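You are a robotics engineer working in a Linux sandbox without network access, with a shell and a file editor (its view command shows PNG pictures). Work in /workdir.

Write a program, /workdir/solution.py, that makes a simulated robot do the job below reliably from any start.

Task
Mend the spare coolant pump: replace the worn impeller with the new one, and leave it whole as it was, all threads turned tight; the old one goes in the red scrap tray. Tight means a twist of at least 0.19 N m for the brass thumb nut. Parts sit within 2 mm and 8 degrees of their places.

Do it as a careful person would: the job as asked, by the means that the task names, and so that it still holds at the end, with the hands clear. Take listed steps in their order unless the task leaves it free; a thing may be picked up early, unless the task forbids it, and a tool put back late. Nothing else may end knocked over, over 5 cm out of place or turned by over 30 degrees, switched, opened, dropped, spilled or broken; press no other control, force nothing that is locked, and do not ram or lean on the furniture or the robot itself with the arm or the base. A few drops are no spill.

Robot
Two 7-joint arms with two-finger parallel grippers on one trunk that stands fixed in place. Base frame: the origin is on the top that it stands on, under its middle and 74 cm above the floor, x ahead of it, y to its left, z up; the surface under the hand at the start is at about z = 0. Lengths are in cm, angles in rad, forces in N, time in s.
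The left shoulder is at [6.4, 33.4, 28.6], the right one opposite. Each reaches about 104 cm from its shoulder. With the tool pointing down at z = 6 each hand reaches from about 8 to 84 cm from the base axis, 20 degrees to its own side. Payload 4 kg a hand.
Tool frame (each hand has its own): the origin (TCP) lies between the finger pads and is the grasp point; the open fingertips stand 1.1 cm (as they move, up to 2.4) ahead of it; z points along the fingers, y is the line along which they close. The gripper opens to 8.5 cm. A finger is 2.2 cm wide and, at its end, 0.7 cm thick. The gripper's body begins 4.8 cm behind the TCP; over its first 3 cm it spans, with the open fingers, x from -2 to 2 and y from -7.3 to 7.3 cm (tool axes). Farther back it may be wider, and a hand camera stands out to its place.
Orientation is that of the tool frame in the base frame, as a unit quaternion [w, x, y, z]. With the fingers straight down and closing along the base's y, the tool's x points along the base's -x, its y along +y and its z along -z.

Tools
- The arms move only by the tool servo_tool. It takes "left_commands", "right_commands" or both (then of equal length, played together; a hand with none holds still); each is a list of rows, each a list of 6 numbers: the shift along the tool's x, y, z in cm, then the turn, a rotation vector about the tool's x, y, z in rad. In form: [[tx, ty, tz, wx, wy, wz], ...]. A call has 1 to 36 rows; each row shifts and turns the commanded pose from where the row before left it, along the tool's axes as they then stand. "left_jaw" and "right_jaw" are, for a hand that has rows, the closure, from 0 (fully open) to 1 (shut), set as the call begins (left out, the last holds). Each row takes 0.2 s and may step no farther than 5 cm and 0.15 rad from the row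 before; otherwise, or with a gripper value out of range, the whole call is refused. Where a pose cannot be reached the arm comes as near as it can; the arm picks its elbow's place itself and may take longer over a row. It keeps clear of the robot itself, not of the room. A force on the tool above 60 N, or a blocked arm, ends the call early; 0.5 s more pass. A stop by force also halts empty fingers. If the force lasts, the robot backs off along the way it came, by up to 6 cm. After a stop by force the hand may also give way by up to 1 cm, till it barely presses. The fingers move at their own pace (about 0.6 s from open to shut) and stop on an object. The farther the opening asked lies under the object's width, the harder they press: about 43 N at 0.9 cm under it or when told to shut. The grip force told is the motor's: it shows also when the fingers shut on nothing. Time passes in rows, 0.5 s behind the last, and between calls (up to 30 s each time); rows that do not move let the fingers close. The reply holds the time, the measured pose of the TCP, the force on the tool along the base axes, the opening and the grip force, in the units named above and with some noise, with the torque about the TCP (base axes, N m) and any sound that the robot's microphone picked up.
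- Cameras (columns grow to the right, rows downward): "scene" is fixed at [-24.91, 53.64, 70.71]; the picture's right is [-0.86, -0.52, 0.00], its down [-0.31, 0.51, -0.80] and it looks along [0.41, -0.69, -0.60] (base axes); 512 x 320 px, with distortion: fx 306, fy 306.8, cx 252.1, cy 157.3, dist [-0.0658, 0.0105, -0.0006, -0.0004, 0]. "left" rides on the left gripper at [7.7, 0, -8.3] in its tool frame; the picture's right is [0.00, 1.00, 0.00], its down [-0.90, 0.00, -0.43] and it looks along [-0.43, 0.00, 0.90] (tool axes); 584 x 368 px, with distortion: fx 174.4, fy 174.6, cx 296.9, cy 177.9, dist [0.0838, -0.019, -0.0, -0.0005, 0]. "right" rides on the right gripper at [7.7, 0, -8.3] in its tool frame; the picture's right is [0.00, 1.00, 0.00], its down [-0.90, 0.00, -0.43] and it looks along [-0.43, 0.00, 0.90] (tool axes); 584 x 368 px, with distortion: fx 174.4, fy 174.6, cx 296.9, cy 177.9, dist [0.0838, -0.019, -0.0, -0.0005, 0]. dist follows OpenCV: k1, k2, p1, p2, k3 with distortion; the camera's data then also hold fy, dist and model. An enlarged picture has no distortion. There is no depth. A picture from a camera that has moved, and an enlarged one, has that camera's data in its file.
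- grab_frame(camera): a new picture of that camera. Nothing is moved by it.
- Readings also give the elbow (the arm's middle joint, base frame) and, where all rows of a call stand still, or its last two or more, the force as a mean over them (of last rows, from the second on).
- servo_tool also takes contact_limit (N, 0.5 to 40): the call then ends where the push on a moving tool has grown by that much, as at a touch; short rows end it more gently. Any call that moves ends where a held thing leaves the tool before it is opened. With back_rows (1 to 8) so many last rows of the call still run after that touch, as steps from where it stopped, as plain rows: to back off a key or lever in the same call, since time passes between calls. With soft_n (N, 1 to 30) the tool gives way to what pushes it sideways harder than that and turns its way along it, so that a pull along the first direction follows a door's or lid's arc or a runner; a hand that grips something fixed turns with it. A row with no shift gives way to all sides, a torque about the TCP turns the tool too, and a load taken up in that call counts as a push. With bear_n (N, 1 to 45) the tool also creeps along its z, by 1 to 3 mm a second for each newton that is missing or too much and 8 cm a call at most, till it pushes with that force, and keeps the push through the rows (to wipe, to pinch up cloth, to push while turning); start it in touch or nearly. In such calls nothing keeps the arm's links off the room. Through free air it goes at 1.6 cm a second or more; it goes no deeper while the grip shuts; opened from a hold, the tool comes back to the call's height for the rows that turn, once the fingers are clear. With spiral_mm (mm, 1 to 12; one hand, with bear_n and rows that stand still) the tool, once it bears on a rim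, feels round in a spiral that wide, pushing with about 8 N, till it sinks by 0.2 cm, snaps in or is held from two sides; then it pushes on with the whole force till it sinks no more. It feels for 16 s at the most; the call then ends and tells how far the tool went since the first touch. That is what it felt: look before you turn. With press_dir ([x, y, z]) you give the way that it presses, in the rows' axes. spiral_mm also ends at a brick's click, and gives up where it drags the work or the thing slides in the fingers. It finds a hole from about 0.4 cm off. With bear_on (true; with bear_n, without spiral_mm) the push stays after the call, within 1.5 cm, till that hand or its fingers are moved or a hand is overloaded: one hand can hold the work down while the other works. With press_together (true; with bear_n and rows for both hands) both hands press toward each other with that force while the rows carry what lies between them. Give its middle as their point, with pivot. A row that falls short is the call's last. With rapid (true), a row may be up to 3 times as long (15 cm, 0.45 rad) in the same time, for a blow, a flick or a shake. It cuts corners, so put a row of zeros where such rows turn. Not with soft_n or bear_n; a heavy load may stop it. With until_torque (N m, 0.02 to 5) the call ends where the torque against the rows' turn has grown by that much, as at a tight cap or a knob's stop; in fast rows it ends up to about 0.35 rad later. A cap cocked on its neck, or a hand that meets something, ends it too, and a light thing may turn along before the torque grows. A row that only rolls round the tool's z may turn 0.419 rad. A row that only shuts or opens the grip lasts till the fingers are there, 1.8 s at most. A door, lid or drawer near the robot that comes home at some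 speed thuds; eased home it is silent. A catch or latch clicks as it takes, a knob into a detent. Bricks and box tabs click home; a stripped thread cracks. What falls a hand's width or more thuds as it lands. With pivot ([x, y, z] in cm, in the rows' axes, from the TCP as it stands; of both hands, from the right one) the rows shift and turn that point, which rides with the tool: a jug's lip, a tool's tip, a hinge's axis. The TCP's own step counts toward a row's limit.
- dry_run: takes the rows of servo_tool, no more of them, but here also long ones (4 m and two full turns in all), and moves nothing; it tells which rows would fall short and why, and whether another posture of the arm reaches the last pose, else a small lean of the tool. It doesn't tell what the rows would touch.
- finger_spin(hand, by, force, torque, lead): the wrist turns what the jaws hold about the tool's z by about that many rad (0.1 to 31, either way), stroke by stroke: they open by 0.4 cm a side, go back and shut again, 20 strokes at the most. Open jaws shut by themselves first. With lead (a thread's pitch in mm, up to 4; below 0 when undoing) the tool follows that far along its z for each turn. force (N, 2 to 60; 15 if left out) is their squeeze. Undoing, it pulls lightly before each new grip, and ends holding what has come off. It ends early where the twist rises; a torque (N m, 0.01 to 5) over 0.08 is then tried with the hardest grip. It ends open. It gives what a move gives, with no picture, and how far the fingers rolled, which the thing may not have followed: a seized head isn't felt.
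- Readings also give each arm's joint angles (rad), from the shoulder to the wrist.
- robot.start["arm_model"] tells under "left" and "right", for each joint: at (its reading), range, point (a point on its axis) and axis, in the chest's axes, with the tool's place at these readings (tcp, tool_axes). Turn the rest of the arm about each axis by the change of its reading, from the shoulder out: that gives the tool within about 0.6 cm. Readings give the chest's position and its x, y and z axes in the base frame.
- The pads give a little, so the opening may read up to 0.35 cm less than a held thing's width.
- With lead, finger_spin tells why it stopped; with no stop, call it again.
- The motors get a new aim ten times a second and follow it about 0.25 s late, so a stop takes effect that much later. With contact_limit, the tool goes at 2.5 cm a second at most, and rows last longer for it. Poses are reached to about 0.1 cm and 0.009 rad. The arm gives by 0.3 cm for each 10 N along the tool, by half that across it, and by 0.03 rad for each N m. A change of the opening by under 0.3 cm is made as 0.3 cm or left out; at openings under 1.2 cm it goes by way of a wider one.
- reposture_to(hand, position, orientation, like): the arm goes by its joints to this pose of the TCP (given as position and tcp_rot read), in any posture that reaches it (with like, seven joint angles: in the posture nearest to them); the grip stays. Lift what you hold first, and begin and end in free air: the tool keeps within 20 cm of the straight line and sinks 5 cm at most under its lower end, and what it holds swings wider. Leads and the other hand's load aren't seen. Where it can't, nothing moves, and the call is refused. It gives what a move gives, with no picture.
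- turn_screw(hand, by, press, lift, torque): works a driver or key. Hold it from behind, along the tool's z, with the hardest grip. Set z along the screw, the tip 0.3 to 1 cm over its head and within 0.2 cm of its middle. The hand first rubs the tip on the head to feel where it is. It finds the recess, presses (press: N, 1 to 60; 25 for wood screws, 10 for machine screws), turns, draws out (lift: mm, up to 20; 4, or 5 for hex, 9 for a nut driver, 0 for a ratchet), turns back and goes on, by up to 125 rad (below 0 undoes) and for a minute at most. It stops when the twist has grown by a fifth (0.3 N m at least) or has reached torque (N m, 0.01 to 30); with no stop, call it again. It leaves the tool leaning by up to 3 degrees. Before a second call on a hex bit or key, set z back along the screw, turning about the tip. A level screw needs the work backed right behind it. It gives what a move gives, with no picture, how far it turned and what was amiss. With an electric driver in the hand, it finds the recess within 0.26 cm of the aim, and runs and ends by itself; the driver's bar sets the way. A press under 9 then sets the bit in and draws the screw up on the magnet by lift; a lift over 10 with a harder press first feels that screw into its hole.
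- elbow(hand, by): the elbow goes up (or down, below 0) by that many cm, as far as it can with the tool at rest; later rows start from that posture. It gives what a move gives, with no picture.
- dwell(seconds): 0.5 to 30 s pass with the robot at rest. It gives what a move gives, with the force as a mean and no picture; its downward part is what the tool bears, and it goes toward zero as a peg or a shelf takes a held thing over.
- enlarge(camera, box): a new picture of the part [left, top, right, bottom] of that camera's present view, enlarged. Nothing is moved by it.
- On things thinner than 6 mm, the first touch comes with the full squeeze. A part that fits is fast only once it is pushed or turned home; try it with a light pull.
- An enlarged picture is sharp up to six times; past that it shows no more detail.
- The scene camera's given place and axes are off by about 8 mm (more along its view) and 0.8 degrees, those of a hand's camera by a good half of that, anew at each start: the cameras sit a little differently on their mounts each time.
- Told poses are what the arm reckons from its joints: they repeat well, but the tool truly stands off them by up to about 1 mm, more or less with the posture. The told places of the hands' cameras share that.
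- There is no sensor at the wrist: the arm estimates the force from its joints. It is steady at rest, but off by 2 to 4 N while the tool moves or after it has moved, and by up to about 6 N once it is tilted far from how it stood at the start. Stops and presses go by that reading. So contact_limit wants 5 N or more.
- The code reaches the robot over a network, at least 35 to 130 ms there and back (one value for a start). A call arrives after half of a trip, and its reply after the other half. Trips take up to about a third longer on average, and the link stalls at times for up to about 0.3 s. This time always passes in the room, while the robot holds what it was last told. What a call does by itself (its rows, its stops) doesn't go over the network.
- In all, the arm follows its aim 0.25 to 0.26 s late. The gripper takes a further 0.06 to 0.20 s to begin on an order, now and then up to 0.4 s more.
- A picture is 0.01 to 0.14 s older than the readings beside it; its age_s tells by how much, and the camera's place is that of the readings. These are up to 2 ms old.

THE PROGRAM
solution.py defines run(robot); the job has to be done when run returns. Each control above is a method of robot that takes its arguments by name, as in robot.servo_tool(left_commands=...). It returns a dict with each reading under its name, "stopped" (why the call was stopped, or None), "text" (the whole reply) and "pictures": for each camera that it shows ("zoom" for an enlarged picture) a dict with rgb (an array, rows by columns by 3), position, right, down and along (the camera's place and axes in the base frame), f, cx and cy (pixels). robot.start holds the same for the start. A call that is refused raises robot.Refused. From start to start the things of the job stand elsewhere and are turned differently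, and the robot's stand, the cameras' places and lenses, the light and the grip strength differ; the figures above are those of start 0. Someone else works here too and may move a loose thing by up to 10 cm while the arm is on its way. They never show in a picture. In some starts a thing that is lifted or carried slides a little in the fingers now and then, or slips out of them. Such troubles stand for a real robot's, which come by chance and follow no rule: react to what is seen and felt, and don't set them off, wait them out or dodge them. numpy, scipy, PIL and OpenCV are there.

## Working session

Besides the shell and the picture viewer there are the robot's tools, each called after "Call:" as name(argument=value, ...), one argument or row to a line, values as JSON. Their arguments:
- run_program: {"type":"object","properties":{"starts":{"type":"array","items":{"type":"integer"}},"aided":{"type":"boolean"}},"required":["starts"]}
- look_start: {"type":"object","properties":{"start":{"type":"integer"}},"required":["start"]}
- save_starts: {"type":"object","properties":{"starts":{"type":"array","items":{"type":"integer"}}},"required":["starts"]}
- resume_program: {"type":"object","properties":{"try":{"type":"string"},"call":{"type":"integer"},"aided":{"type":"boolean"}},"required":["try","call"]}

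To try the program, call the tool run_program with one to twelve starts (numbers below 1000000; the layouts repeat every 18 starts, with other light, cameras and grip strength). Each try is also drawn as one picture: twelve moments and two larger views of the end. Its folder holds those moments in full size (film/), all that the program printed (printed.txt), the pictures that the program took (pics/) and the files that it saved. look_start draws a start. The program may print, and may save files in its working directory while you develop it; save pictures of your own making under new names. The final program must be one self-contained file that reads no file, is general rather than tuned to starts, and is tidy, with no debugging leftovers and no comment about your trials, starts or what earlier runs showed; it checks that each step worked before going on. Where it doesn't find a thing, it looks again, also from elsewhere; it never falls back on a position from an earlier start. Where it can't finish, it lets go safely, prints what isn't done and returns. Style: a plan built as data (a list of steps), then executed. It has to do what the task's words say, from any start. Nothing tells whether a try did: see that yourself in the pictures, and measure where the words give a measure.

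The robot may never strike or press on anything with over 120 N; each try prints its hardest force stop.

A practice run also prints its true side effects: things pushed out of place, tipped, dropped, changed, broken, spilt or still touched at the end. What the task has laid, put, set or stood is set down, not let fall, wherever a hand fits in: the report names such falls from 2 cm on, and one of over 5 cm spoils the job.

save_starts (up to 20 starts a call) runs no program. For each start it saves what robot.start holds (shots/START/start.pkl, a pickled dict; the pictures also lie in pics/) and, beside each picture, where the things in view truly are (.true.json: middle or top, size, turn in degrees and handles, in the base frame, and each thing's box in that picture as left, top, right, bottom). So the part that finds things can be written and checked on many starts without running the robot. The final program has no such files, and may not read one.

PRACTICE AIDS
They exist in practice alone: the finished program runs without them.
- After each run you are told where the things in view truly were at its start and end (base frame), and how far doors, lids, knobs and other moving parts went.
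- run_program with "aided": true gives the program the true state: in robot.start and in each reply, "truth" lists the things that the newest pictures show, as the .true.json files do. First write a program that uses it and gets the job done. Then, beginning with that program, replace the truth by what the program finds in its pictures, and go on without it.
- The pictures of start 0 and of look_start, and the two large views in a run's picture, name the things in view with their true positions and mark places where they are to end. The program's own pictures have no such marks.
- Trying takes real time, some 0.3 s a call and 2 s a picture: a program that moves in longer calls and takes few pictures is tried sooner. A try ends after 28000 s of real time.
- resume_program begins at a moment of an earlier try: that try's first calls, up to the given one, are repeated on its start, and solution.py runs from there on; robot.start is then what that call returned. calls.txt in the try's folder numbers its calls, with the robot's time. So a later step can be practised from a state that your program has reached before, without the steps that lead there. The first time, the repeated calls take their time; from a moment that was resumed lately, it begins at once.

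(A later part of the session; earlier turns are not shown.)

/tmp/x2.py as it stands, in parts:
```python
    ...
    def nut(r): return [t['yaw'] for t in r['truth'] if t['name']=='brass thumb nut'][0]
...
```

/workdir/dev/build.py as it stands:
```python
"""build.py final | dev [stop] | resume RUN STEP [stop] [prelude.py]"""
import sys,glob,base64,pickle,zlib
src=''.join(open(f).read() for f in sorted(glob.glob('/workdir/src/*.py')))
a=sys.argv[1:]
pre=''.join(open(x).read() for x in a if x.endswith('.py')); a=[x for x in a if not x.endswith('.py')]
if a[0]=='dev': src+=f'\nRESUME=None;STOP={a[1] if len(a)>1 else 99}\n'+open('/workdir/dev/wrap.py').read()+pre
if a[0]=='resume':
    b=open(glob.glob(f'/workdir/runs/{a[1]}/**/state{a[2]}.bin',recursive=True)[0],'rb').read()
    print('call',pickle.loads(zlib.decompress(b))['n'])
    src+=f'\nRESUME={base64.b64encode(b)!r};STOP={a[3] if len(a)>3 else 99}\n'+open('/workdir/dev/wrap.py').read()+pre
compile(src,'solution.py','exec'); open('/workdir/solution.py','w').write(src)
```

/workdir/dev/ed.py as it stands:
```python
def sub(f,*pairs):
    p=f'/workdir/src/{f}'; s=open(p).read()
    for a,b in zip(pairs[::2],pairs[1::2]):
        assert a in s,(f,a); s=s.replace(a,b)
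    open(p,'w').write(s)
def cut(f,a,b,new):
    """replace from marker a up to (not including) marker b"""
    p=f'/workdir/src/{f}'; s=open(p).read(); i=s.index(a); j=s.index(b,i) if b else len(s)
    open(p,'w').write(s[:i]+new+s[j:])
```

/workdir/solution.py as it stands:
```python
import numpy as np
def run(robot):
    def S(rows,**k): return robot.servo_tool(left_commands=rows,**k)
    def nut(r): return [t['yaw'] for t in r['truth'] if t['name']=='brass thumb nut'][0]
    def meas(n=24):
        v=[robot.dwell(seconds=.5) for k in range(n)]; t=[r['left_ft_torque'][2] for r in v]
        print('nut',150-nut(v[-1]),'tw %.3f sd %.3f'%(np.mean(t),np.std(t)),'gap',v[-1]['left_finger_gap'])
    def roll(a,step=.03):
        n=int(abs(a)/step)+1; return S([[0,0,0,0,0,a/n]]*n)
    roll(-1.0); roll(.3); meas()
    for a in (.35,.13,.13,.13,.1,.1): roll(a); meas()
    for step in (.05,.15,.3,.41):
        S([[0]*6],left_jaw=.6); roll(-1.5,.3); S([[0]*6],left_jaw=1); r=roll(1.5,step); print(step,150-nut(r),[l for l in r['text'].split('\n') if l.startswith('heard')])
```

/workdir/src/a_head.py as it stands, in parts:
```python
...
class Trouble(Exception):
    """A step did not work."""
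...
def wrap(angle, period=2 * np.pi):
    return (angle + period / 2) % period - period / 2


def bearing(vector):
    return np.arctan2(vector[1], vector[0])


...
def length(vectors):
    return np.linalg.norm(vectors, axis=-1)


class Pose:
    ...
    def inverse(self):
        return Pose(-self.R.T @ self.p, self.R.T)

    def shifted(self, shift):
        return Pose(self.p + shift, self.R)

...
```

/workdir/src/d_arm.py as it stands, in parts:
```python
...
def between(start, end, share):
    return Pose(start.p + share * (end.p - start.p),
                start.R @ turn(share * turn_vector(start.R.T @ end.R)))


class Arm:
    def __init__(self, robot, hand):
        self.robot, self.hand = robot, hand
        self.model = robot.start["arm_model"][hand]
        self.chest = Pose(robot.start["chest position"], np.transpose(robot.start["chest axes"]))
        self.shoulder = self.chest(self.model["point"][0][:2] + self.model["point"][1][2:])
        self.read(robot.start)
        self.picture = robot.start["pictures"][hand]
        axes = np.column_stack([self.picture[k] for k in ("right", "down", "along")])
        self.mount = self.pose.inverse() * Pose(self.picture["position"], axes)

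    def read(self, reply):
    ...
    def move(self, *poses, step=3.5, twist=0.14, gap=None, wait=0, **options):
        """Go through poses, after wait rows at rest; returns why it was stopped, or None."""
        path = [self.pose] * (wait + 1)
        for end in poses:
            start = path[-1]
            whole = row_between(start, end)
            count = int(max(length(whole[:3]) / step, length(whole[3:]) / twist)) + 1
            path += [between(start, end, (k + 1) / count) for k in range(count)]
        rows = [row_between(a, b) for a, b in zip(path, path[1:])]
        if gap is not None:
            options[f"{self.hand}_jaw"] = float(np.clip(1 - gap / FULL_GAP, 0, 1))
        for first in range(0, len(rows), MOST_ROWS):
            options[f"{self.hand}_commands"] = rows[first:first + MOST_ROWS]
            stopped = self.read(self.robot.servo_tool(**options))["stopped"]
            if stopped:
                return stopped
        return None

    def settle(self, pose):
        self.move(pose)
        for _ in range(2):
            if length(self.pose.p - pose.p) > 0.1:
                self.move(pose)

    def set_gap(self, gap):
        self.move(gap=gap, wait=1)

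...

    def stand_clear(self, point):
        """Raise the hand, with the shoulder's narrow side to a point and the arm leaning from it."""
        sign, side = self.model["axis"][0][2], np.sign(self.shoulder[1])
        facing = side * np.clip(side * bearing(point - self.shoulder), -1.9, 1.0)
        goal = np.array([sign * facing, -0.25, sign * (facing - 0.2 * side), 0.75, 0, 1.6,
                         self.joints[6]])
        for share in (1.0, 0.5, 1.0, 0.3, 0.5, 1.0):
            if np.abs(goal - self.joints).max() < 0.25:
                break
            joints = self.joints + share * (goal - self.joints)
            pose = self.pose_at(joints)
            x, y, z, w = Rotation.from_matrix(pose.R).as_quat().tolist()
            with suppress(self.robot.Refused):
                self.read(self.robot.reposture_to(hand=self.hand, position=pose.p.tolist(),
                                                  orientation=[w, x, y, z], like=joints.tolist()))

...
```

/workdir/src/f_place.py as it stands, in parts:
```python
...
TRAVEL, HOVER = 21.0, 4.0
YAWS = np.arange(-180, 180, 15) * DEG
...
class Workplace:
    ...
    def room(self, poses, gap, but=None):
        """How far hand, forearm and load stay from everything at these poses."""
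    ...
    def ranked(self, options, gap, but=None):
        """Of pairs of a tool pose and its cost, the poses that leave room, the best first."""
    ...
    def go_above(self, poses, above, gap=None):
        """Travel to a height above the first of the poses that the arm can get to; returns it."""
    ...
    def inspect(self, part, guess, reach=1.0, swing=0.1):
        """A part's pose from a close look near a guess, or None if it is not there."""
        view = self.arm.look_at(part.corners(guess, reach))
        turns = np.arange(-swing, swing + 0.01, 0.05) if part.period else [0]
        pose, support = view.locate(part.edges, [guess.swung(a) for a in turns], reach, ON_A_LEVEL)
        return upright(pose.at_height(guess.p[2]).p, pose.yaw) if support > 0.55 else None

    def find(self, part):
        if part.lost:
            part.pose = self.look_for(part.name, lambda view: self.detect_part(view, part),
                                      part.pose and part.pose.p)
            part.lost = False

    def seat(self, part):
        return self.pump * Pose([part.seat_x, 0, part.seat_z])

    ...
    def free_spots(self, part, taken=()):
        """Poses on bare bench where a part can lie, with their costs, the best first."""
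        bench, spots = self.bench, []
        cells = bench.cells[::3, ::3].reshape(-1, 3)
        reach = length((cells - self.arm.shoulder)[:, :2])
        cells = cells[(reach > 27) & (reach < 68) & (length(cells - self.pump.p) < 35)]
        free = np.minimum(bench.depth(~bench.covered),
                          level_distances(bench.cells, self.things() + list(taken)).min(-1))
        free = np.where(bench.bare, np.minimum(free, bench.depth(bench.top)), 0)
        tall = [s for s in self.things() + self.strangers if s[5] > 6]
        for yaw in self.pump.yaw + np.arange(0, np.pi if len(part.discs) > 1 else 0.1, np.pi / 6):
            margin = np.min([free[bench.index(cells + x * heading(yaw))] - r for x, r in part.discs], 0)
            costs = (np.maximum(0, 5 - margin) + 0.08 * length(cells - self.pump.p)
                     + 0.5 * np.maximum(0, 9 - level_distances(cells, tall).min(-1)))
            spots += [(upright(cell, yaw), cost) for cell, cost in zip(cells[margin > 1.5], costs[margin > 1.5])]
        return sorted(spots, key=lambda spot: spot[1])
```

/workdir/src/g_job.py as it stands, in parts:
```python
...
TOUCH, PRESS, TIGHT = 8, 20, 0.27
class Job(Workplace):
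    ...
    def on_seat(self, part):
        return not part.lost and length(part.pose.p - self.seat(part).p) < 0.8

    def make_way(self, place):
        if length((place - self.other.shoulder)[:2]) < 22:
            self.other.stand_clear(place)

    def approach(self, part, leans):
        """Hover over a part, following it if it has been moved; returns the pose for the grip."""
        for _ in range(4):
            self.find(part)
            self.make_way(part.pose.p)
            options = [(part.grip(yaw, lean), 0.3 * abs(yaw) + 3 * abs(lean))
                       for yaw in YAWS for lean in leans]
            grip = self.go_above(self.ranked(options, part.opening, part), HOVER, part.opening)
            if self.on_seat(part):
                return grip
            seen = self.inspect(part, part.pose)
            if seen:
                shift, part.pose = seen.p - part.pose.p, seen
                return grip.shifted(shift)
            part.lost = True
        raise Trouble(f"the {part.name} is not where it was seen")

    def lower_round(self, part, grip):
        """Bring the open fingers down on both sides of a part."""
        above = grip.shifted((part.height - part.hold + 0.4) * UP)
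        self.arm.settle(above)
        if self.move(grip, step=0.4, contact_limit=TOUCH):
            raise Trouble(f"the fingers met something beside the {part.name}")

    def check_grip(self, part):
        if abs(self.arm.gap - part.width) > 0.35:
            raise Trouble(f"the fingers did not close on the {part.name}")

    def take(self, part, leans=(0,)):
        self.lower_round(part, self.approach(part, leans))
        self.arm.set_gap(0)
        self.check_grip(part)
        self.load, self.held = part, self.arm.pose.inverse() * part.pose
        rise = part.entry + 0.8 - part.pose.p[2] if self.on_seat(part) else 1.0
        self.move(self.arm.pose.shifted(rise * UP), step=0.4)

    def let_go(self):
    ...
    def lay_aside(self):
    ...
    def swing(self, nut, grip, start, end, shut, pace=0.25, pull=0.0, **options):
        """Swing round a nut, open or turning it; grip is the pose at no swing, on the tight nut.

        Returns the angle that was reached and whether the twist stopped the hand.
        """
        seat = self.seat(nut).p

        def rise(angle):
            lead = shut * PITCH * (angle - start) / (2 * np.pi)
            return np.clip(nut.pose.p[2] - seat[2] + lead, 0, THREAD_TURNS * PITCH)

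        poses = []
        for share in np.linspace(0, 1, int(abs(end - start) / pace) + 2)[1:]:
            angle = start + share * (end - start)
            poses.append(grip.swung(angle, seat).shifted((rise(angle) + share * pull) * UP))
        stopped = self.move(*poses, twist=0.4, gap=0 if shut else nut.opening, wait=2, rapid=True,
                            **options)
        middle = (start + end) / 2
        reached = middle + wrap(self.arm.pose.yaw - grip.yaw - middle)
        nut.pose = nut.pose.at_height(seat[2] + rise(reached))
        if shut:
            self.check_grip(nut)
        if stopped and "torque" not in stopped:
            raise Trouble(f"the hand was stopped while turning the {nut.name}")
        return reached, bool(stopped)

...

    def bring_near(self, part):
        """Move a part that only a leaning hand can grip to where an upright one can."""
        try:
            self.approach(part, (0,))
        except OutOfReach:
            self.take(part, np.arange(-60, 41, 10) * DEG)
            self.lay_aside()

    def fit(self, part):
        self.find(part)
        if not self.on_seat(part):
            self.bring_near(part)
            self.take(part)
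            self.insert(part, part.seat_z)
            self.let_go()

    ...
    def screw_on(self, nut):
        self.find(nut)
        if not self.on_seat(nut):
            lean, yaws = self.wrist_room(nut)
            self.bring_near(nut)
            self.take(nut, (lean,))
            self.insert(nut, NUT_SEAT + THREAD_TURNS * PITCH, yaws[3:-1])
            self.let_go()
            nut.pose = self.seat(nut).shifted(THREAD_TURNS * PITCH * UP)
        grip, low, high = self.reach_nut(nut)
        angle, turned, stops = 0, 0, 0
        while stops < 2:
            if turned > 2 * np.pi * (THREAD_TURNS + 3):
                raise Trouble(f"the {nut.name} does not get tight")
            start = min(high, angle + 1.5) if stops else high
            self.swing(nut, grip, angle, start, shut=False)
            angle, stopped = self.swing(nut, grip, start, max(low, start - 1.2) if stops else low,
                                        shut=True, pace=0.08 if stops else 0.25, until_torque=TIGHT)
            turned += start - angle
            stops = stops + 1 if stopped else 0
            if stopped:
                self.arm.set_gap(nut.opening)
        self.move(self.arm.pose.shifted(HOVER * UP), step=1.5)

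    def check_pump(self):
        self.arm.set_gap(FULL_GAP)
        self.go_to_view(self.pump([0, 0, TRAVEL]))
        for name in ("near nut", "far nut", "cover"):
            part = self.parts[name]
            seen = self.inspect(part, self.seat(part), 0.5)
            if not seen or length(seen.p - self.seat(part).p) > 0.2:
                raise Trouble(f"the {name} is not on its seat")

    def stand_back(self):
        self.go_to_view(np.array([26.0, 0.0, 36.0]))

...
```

```bash
cd /workdir && python3 - <<'E'
exec(open('/workdir/dev/ed.py').read())
cut('d_arm.py','    def settle','    def set_gap','')
sub('d_arm.py','''        path = [self.aim] * (wait + 1)'''.replace('aim','pose'),'''        scatter = length(self.aim.p - self.pose.p) < 0.35
        path = [between(self.pose, self.aim, 0.5 * scatter)] * (wait + 1)''',
'''            if stopped:
                return stopped
''','''            if stopped:
                self.aim = self.pose
                return stopped
        self.aim = path[-1]
''','''        self.read(robot.start)
''','''        self.read(robot.start)
        self.aim, self.facing = self.pose, np.inf
''')
cut('d_arm.py','    def stand_clear','        goal = np.array([sign','''    def facing_for(self, point):
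        side = np.sign(self.shoulder[1])
        return side * np.clip(side * bearing(point - self.shoulder), -1.9, 1.0)

    def stand_clear(self, point):
        """Raise the hand, with the shoulder's narrow side to a point and the arm leaning from it."""
        sign, side = self.model["axis"][0][2], np.sign(self.shoulder[1])
        facing = self.facing = self.facing_for(point)
''')
cut('g_job.py','    def make_way','    def check_grip','''    def make_way(self, place):
        """Turn the idle arm's shoulder out of the way of work close to it."""
        other = self.other
        if length((place - other.shoulder)[:2]) < 18.5 and abs(other.facing_for(place) - other.facing) > 0.3:
            self.stand_back()
            other.stand_clear(place)

    def grips(self, part, leans):
        """Grips of a part, the best first; one of the cover has to suit its seat as well."""
        options = []
        for grip in [part.grip(yaw, lean) for yaw in YAWS for lean in leans]:
            cost = 0.3 * abs(grip.yaw) + 3 * (np.pi - grip.tilt)
            if part.name == "cover":
                seated = self.seat(part) * part.pose.inverse() * grip
                cost += 0.5 * abs(seated.yaw) + 10 * (self.room([seated], part.opening, self.pump) < 2)
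            options.append((grip, cost))
        return self.ranked(options, part.opening, part)

    def approach(self, part, leans):
        """Hover over a part, following it if it has been moved; returns the pose for the grip."""
        for _ in range(6):
            self.find(part)
            self.make_way(part.pose.p)
            grip = self.go_above(self.grips(part, leans), HOVER, part.opening)
            if self.on_seat(part):
                return grip
            seen = self.inspect(part, part.pose)
            part.lost = not seen
            if seen:
                shift, part.pose = seen.p - part.pose.p, seen
                if length(shift) < 0.25:
                    return grip.shifted(shift)
        raise Trouble(f"the {part.name} is not where it was seen")

    def lower_round(self, part, grip):
        """Bring the open fingers down on both sides of a part."""
        self.move(grip.shifted((part.height - part.hold + 0.5) * UP))
        if self.move(grip, step=0.4, contact_limit=TOUCH) or length(self.arm.pose.p - grip.p) > 0.35:
            raise Trouble(f"the fingers did not get down round the {part.name}")

''')
sub('g_job.py','self.arm.settle(above)','self.move(above)')
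cut('g_job.py','    def bring_near','    def fit','''    def fetch(self, part, lean=0.0):
        """Take a part; one that only a strongly leaning hand reaches is first laid nearer."""
        try:
            self.take(part, (lean,))
        except OutOfReach:
            self.take(part, np.arange(-60, 41, 10) * DEG)
            self.lay_aside()
            self.take(part, (lean,))

''')
sub('g_job.py','''            self.bring_near(part)
            self.take(part)
''','''            self.fetch(part)
''','''            self.bring_near(nut)
            self.take(nut, (lean,))
''','''            self.fetch(nut, lean)
''')
cut('g_job.py','        angle, turned, stops','    def check_pump','''        angle, turned, tight = 0, 0, False
        while not tight:
            if turned > 2 * np.pi * (THREAD_TURNS + 3):
                raise Trouble(f"the {nut.name} does not get tight")
            self.swing(nut, grip, angle, high, shut=False)
            angle, snug = self.swing(nut, grip, high, low, shut=True, until_torque=TIGHT)
            turned += high - angle
            if snug or turned > 2 * np.pi * (THREAD_TURNS + 0.3):
                angle, tight = self.tighten(nut, grip, angle, max(low, -0.6), min(high, 0.7))
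        self.arm.set_gap(nut.opening)
        self.move(self.arm.pose.shifted(HOVER * UP), step=1.5)

    def tighten(self, nut, grip, angle, low, high):
        """Turn on until the pads slip round the nut, then see that it resists with enough twist."""
        for limit in ({}, {"until_torque": TIGHT}):
            self.arm.set_gap(nut.opening)
            self.swing(nut, grip, angle, high, shut=False)
            angle, tight = self.swing(nut, grip, high, low, shut=True, pace=0.07, **limit)
        return angle, tight

''')
sub('g_job.py','''                angle, tight = self.tighten(nut, grip, angle, max(low, -0.6), min(high, 0.7))''','''                start = min(high, max(angle, low + 1.3))
                angle, tight = self.tighten(nut, grip, angle, max(low, start - 1.3), start)''',
'''        poses = []
        for share''','''        poses, pace = [], pace if grip.tilt > 3.1 else min(pace, 0.14)
        for share''')
sub('f_place.py','''+ 0.08 * length(cells - self.pump.p)
''','''+ 0.08 * length(cells - self.pump.p)
                     + 0.6 * abs(wrap(yaw - self.pump.yaw, np.pi))
''')
E
python3 dev/build.py dev
```

```text
(no output)
```

Call:
run_program(
  starts=[1,2,3,4,5,6,8,9,10,11,13,16],
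  aided=true,
)

```text
start 1: the program ran to its end; ended at 813 s after 384 calls; force stops 0; side effects: none; picture: runs/028_start1/film.png
truly, at the start (base frame, cm): new impeller middle [2.1, 21.5, 1.3], turned 20.0 degrees; pump cover middle [13.8, 15.0, 12.7], turned 90.0 degrees; brass thumb nut middle [13.8, 9.2, 12.5], turned 90.0 degrees; brass thumb nut middle [13.8, 20.8, 12.5], turned 90.0 degrees; red scrap tray top [11.3, -17.0, 0.4], turned 120.0 degrees; red scrap tray middle [11.3, -17.0, 1.5], turned 120.0 degrees
truly, at the end (base frame, cm): new impeller middle [13.8, 15.0, 10.6], turned -90.0 degrees; pump cover middle [13.8, 15.0, 12.7], turned 90.0 degrees; white shaft cap middle [13.8, 15.0, 12.6], turned 90.0 degrees; brass thumb nut middle [13.8, 9.2, 12.4], turned 1.0 degrees; brass thumb nut middle [13.8, 20.8, 12.4], turned 58.0 degrees; worn impeller middle [11.8, -16.3, 1.7], turned -180.0 degrees; red scrap tray top [11.3, -17.0, 0.4], turned 120.0 degrees; red scrap tray middle [11.3, -17.0, 1.5], turned 120.0 degrees
done

start 2: the program ran to its end; ended at 718 s after 356 calls; force stops 0; side effects: none; picture: runs/028_start2/film.png
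truly, at the start (base frame, cm): new impeller middle [17.1, 23.7, 1.3], turned -57.0 degrees; pump cover middle [13.8, 5.0, 12.7], turned 90.0 degrees; brass thumb nut middle [13.8, -0.8, 12.5], turned 90.0 degrees; brass thumb nut middle [13.8, 10.8, 12.5], turned 90.0 degrees; red scrap tray top [6.5, -16.7, 0.4], turned 55.0 degrees
truly, at the end (base frame, cm): new impeller middle [13.8, 5.0, 10.6], turned -90.0 degrees; pump cover middle [13.8, 5.0, 12.7], turned 90.0 degrees; white shaft cap middle [13.8, 5.0, 12.7], turned 90.0 degrees; brass thumb nut middle [13.8, -0.8, 12.4], turned 9.0 degrees; brass thumb nut middle [13.8, 10.8, 12.4], turned 16.0 degrees; worn impeller middle [6.9, -16.1, 1.7], turned 150.0 degrees; red scrap tray top [6.5, -16.7, 0.4], turned 55.0 degrees; red scrap tray middle [6.5, -16.7, 1.5], turned 55.0 degrees
done

start 3: the program ran to its end; ended at 749 s after 358 calls; force stops 0; side effects: none; picture: runs/028_start3/film.png
truly, at the start (base frame, cm): new impeller middle [25.8, -10.8, 1.3], turned 50.0 degrees; pump cover middle [11.2, -10.0, 12.7], turned -90.0 degrees; brass thumb nut middle [11.2, -4.2, 12.5], turned -90.0 degrees; brass thumb nut middle [11.2, -15.8, 12.5], turned -90.0 degrees; red scrap tray top [21.3, 13.5, 0.4], turned -96.0 degrees; leaflet middle [32.9, -43.3, 13.3], turned -88.0 degrees
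truly, at the end (base frame, cm): new impeller middle [11.2, -10.0, 10.6], turned 0.0 degrees; pump cover middle [11.2, -9.9, 12.7], turned -90.0 degrees; white shaft cap middle [11.2, -10.0, 12.6], turned -89.0 degrees; brass thumb nut middle [11.2, -4.2, 12.4], turned 22.0 degrees; brass thumb nut middle [11.2, -15.8, 12.4], turned -19.0 degrees; worn impeller middle [21.4, 13.8, 1.7], turned -90.0 degrees; red scrap tray top [21.3, 13.5, 0.4], turned -96.0 degrees; red scrap tray middle [21.3, 13.5, 1.5], turned -96.0 degrees
done

start 4: the program ran to its end; ended at 733 s after 352 calls; force stops 0; side effects: none; picture: runs/028_start4/film.png
truly, at the start (base frame, cm): new impeller middle [15.6, -26.3, 1.3], turned 104.0 degrees; pump cover middle [11.2, -10.0, 12.7], turned -90.0 degrees; brass thumb nut middle [11.2, -4.2, 12.5], turned -90.0 degrees; brass thumb nut middle [11.2, -15.8, 12.5], turned -90.0 degrees; red scrap tray top [24.3, 10.6, 0.4], turned -114.0 degrees; leaflet middle [42.0, -31.5, 13.3], turned -110.0 degrees
truly, at the end (base frame, cm): new impeller middle [11.2, -10.0, 10.6], turned 90.0 degrees; pump cover middle [11.2, -10.0, 12.7], turned -90.0 degrees; white shaft cap middle [11.2, -10.0, 12.6], turned -75.0 degrees; brass thumb nut middle [11.2, -4.2, 12.4], turned -9.0 degrees; brass thumb nut middle [11.2, -15.8, 12.4], turned -18.0 degrees; worn impeller middle [25.1, 11.0, 1.7], turned -90.0 degrees; red scrap tray top [24.3, 10.6, 0.4], turned -114.0 degrees; red scrap tray middle [24.3, 10.6, 1.5], turned -114.0 degrees; leaflet middle [42.0, -31.5, 13.3], turned -110.0 degrees
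done

start 5: the program ran to its end; ended at 767 s after 412 calls; force stops 0; side effects: none; picture: runs/028_start5/film.png
truly, at the start (base frame, cm): new impeller middle [18.1, -29.4, 1.3], turned -167.0 degrees; pump cover middle [11.2, -10.0, 12.7], turned -90.0 degrees; brass thumb nut middle [11.2, -4.2, 12.5], turned -90.0 degrees; brass thumb nut middle [11.2, -15.8, 12.5], turned -90.0 degrees; red scrap tray top [6.9, 17.8, 0.4], turned -95.0 degrees; leaflet middle [42.7, -35.4, 13.3], turned -72.0 degrees
truly, at the end (base frame, cm): new impeller middle [11.2, -10.0, 10.6], turned 90.0 degrees; pump cover middle [11.2, -10.1, 12.7], turned -90.0 degrees; white shaft cap middle [11.2, -10.0, 12.6], turned -90.0 degrees; brass thumb nut middle [11.2, -4.2, 12.4], turned -18.0 degrees; brass thumb nut middle [11.2, -15.8, 12.4], turned -13.0 degrees; worn impeller middle [8.0, 17.7, 1.7], turned -150.0 degrees; red scrap tray top [6.9, 17.8, 0.4], turned -95.0 degrees; red scrap tray middle [6.9, 17.8, 1.5], turned -95.0 degrees
done

start 6: the program ran to its end; ended at 496 s after 307 calls; force stops 0; side effects: none; picture: runs/028_start6/film.png
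truly, at the start (base frame, cm): new impeller middle [19.4, 39.4, 1.3], turned -81.0 degrees; pump cover middle [8.8, 10.0, 12.7], turned 90.0 degrees; brass thumb nut middle [8.8, 4.2, 12.5], turned 90.0 degrees; brass thumb nut middle [8.8, 15.8, 12.5], turned 90.0 degrees; red scrap tray top [6.4, -15.1, 0.4], turned 101.0 degrees
truly, at the end (base frame, cm): new impeller middle [-12.1, -12.0, 1.3], turned -120.0 degrees; pump cover middle [-6.0, 18.0, 1.8], turned 90.0 degrees; white shaft cap middle [19.4, 28.5, 0.7], turned 89.0 degrees; brass thumb nut middle [18.0, -1.6, 0.8], turned 44.0 degrees; brass thumb nut middle [19.3, 21.0, 0.8], turned 30.0 degrees; worn impeller middle [6.7, -14.6, 1.7], turned 150.0 degrees; red scrap tray top [6.4, -15.1, 0.4], turned 101.0 degrees; red scrap tray middle [6.4, -15.1, 1.5], turned 101.0 degrees; small blue bin middle [-32.2, -36.0, 5.0], turned 94.0 degrees
fit the new impeller: the arm finds no way there
fit the new impeller: the arm finds no way there
fit the new impeller: the arm finds no way there
fit the new impeller: the arm finds no way there
fit the new impeller: the arm finds no way there
GAVE UP at 6

start 8: the program ran to its end; ended at 543 s after 360 calls; force stops 0; side effects: none; picture: runs/028_start8/film.png
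truly, at the start (base frame, cm): new impeller middle [20.1, -30.5, 1.3], turned 54.0 degrees; pump cover middle [11.2, -10.0, 12.7], turned -90.0 degrees; brass thumb nut middle [11.2, -4.2, 12.5], turned -90.0 degrees; brass thumb nut middle [11.2, -15.8, 12.5], turned -90.0 degrees; red scrap tray top [7.5, 16.4, 0.4], turned -74.0 degrees; leaflet middle [50.1, -21.3, 13.3], turned -88.0 degrees
truly, at the end (base frame, cm): new impeller middle [20.1, -30.5, 1.3], turned 54.0 degrees; pump cover middle [27.0, -13.5, 1.8], turned -90.0 degrees; white shaft cap middle [0.0, -21.0, 0.7], turned -90.0 degrees; brass thumb nut middle [22.5, 0.1, 0.8], turned 22.0 degrees; brass thumb nut middle [16.4, 4.5, 0.8], turned 24.0 degrees; worn impeller middle [9.6, -8.6, 13.3], turned -79.0 degrees; red scrap tray top [7.5, 16.4, 0.4], turned -74.0 degrees; leaflet middle [50.1, -21.3, 13.3], turned -88.0 degrees
put the worn impeller in the scrap tray: the worn impeller slipped out of the fingers
put the worn impeller in the scrap tray: the worn impeller is nowhere to be seen
put the worn impeller in the scrap tray: the worn impeller is nowhere to be seen
put the worn impeller in the scrap tray: the worn impeller is nowhere to be seen
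put the worn impeller in the scrap tray: the worn impeller is nowhere to be seen
GAVE UP at 5

start 9: the program ran to its end; ended at 748 s after 374 calls; force stops 0; side effects: none; picture: runs/028_start9/film.png
truly, at the start (base frame, cm): new impeller middle [7.5, -23.2, 1.3], turned 144.0 degrees; pump cover middle [11.2, -10.0, 12.7], turned -90.0 degrees; brass thumb nut middle [11.2, -4.2, 12.5], turned -90.0 degrees; brass thumb nut middle [11.2, -15.8, 12.5], turned -90.0 degrees; leaflet middle [30.8, -41.3, 13.3], turned -99.0 degrees
truly, at the end (base frame, cm): new impeller middle [11.2, -10.0, 10.6], turned 90.0 degrees; pump cover middle [11.2, -10.1, 12.7], turned -90.0 degrees; white shaft cap middle [11.2, -10.0, 12.6], turned -90.0 degrees; brass thumb nut middle [11.2, -4.2, 12.4], turned -9.0 degrees; brass thumb nut middle [11.2, -15.8, 12.4], turned 1.0 degrees; worn impeller middle [18.2, 15.4, 1.7], turned -90.0 degrees; red scrap tray top [17.6, 15.3, 0.4], turned -111.0 degrees; red scrap tray middle [17.6, 15.3, 1.5], turned -111.0 degrees
done

start 10: the program ran to its end; ended at 700 s after 607 calls; force stops 0; side effects: none; picture: runs/028_start10/film.png
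truly, at the start (base frame, cm): new impeller middle [17.7, 32.1, 1.3], turned 112.0 degrees; pump cover middle [13.8, 15.0, 12.7], turned 90.0 degrees; brass thumb nut middle [13.8, 9.2, 12.5], turned 90.0 degrees; red scrap tray top [4.3, -16.3, 0.4], turned 78.0 degrees
truly, at the end (base frame, cm): new impeller middle [13.8, 15.0, 10.6], turned 90.0 degrees; pump cover middle [21.0, -4.4, 1.8], turned 90.0 degrees; white shaft cap middle [16.1, 14.8, 11.5], turned 167.0 degrees; brass thumb nut middle [16.5, 22.8, 0.8], turned 63.0 degrees; brass thumb nut middle [23.9, 25.5, 0.8], turned 88.0 degrees; worn impeller middle [4.4, -15.6, 1.7], turned 150.0 degrees; red scrap tray top [4.3, -16.3, 0.4], turned 78.0 degrees
unscrew the near nut: the near nut slipped out of the fingers
put on the shaft cap: the cap slipped out of the fingers
put on the shaft cap: the cap is nowhere to be seen
put on the shaft cap: the cap is nowhere to be seen
put on the shaft cap: the cap is nowhere to be seen
put on the shaft cap: the cap is nowhere to be seen
GAVE UP at 7

start 11: the program ran to its end; ended at 742 s after 374 calls; force stops 0; side effects: none; picture: runs/028_start11/film.png
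truly, at the start (base frame, cm): new impeller middle [20.8, 19.9, 1.3], turned -108.0 degrees; pump cover middle [13.8, 5.0, 12.7], turned 90.0 degrees; brass thumb nut middle [13.8, -0.8, 12.5], turned 90.0 degrees; brass thumb nut middle [13.8, 10.8, 12.5], turned 90.0 degrees; red scrap tray top [11.4, -13.2, 0.4], turned 92.0 degrees
truly, at the end (base frame, cm): new impeller middle [13.8, 5.0, 10.6], turned -90.0 degrees; pump cover middle [13.8, 5.0, 12.7], turned 90.0 degrees; white shaft cap middle [13.8, 5.0, 12.6], turned 77.0 degrees; brass thumb nut middle [13.8, -0.8, 12.4], turned 1.0 degrees; brass thumb nut middle [13.8, 10.8, 12.4], turned 14.0 degrees; worn impeller middle [11.9, -12.9, 1.7], turned 120.0 degrees; red scrap tray top [11.4, -13.2, 0.4], turned 92.0 degrees; red scrap tray middle [11.4, -13.2, 1.5], turned 92.0 degrees
pull off the shaft cap: the cap slipped out of the fingers
fit the new impeller: the new impeller slipped out of the fingers
done

start 13: the program ran to its end; ended at 785 s after 525 calls; force stops 0; side effects: none; picture: runs/028_start13/film.png
truly, at the start (base frame, cm): new impeller middle [22.9, 29.9, 1.3], turned 145.0 degrees; pump cover middle [13.8, 15.0, 12.7], turned 90.0 degrees; brass thumb nut middle [13.8, 9.2, 12.5], turned 90.0 degrees; brass thumb nut middle [13.8, 20.8, 12.5], turned 90.0 degrees; red scrap tray top [13.7, -11.6, 0.4], turned 88.0 degrees; red scrap tray middle [13.7, -11.6, 1.5], turned 88.0 degrees
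truly, at the end (base frame, cm): new impeller middle [13.8, 15.0, 10.6], turned 180.0 degrees; pump cover middle [13.8, 15.1, 12.7], turned 90.0 degrees; white shaft cap middle [13.8, 15.0, 12.6], turned 76.0 degrees; brass thumb nut middle [13.8, 9.2, 12.4], turned 76.0 degrees; brass thumb nut middle [13.8, 20.8, 12.4], turned 58.0 degrees; worn impeller middle [14.1, -11.4, 1.7], turned 90.0 degrees; red scrap tray top [13.7, -11.6, 0.4], turned 88.0 degrees; red scrap tray middle [13.7, -11.6, 1.5], turned 88.0 degrees
done

start 16: the program ran to its end; ended at 370 s after 441 calls; force stops 0; side effects: none; picture: runs/028_start16/film.png
truly, at the start (base frame, cm): new impeller middle [23.4, 35.9, 1.3], turned 172.0 degrees; pump cover middle [13.8, 15.0, 12.7], turned 90.0 degrees; brass thumb nut middle [13.8, 9.2, 12.5], turned 90.0 degrees; brass thumb nut middle [13.8, 20.8, 12.5], turned 90.0 degrees; red scrap tray top [18.5, -9.6, 0.4], turned 62.0 degrees; red scrap tray middle [18.5, -9.6, 1.5], turned 62.0 degrees
truly, at the end (base frame, cm): new impeller middle [23.4, 35.9, 1.3], turned 172.0 degrees; pump cover middle [-4.6, 18.1, 1.8], turned 90.0 degrees; white shaft cap middle [18.0, 28.6, 0.7], turned 120.0 degrees; brass thumb nut middle [24.0, 25.5, 0.8], turned 32.0 degrees; brass thumb nut middle [24.0, 4.5, 0.8], turned 84.0 degrees; worn impeller middle [13.8, 15.0, 10.6], turned 90.0 degrees; red scrap tray top [18.5, -9.6, 0.4], turned 62.0 degrees; leaflet middle [-17.2, 44.3, 13.3], turned 70.0 degrees; red scrap tray middle [18.5, -9.6, 1.5], turned 62.0 degrees
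put the worn impeller in the scrap tray: the arm finds no way there
put the worn impeller in the scrap tray: the arm finds no way there
put the worn impeller in the scrap tray: the arm finds no way there
put the worn impeller in the scrap tray: the arm finds no way there
put the worn impeller in the scrap tray: the arm finds no way there
GAVE UP at 5
```

```bash
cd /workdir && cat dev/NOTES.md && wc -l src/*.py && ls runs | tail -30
```

```text
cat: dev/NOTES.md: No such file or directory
```

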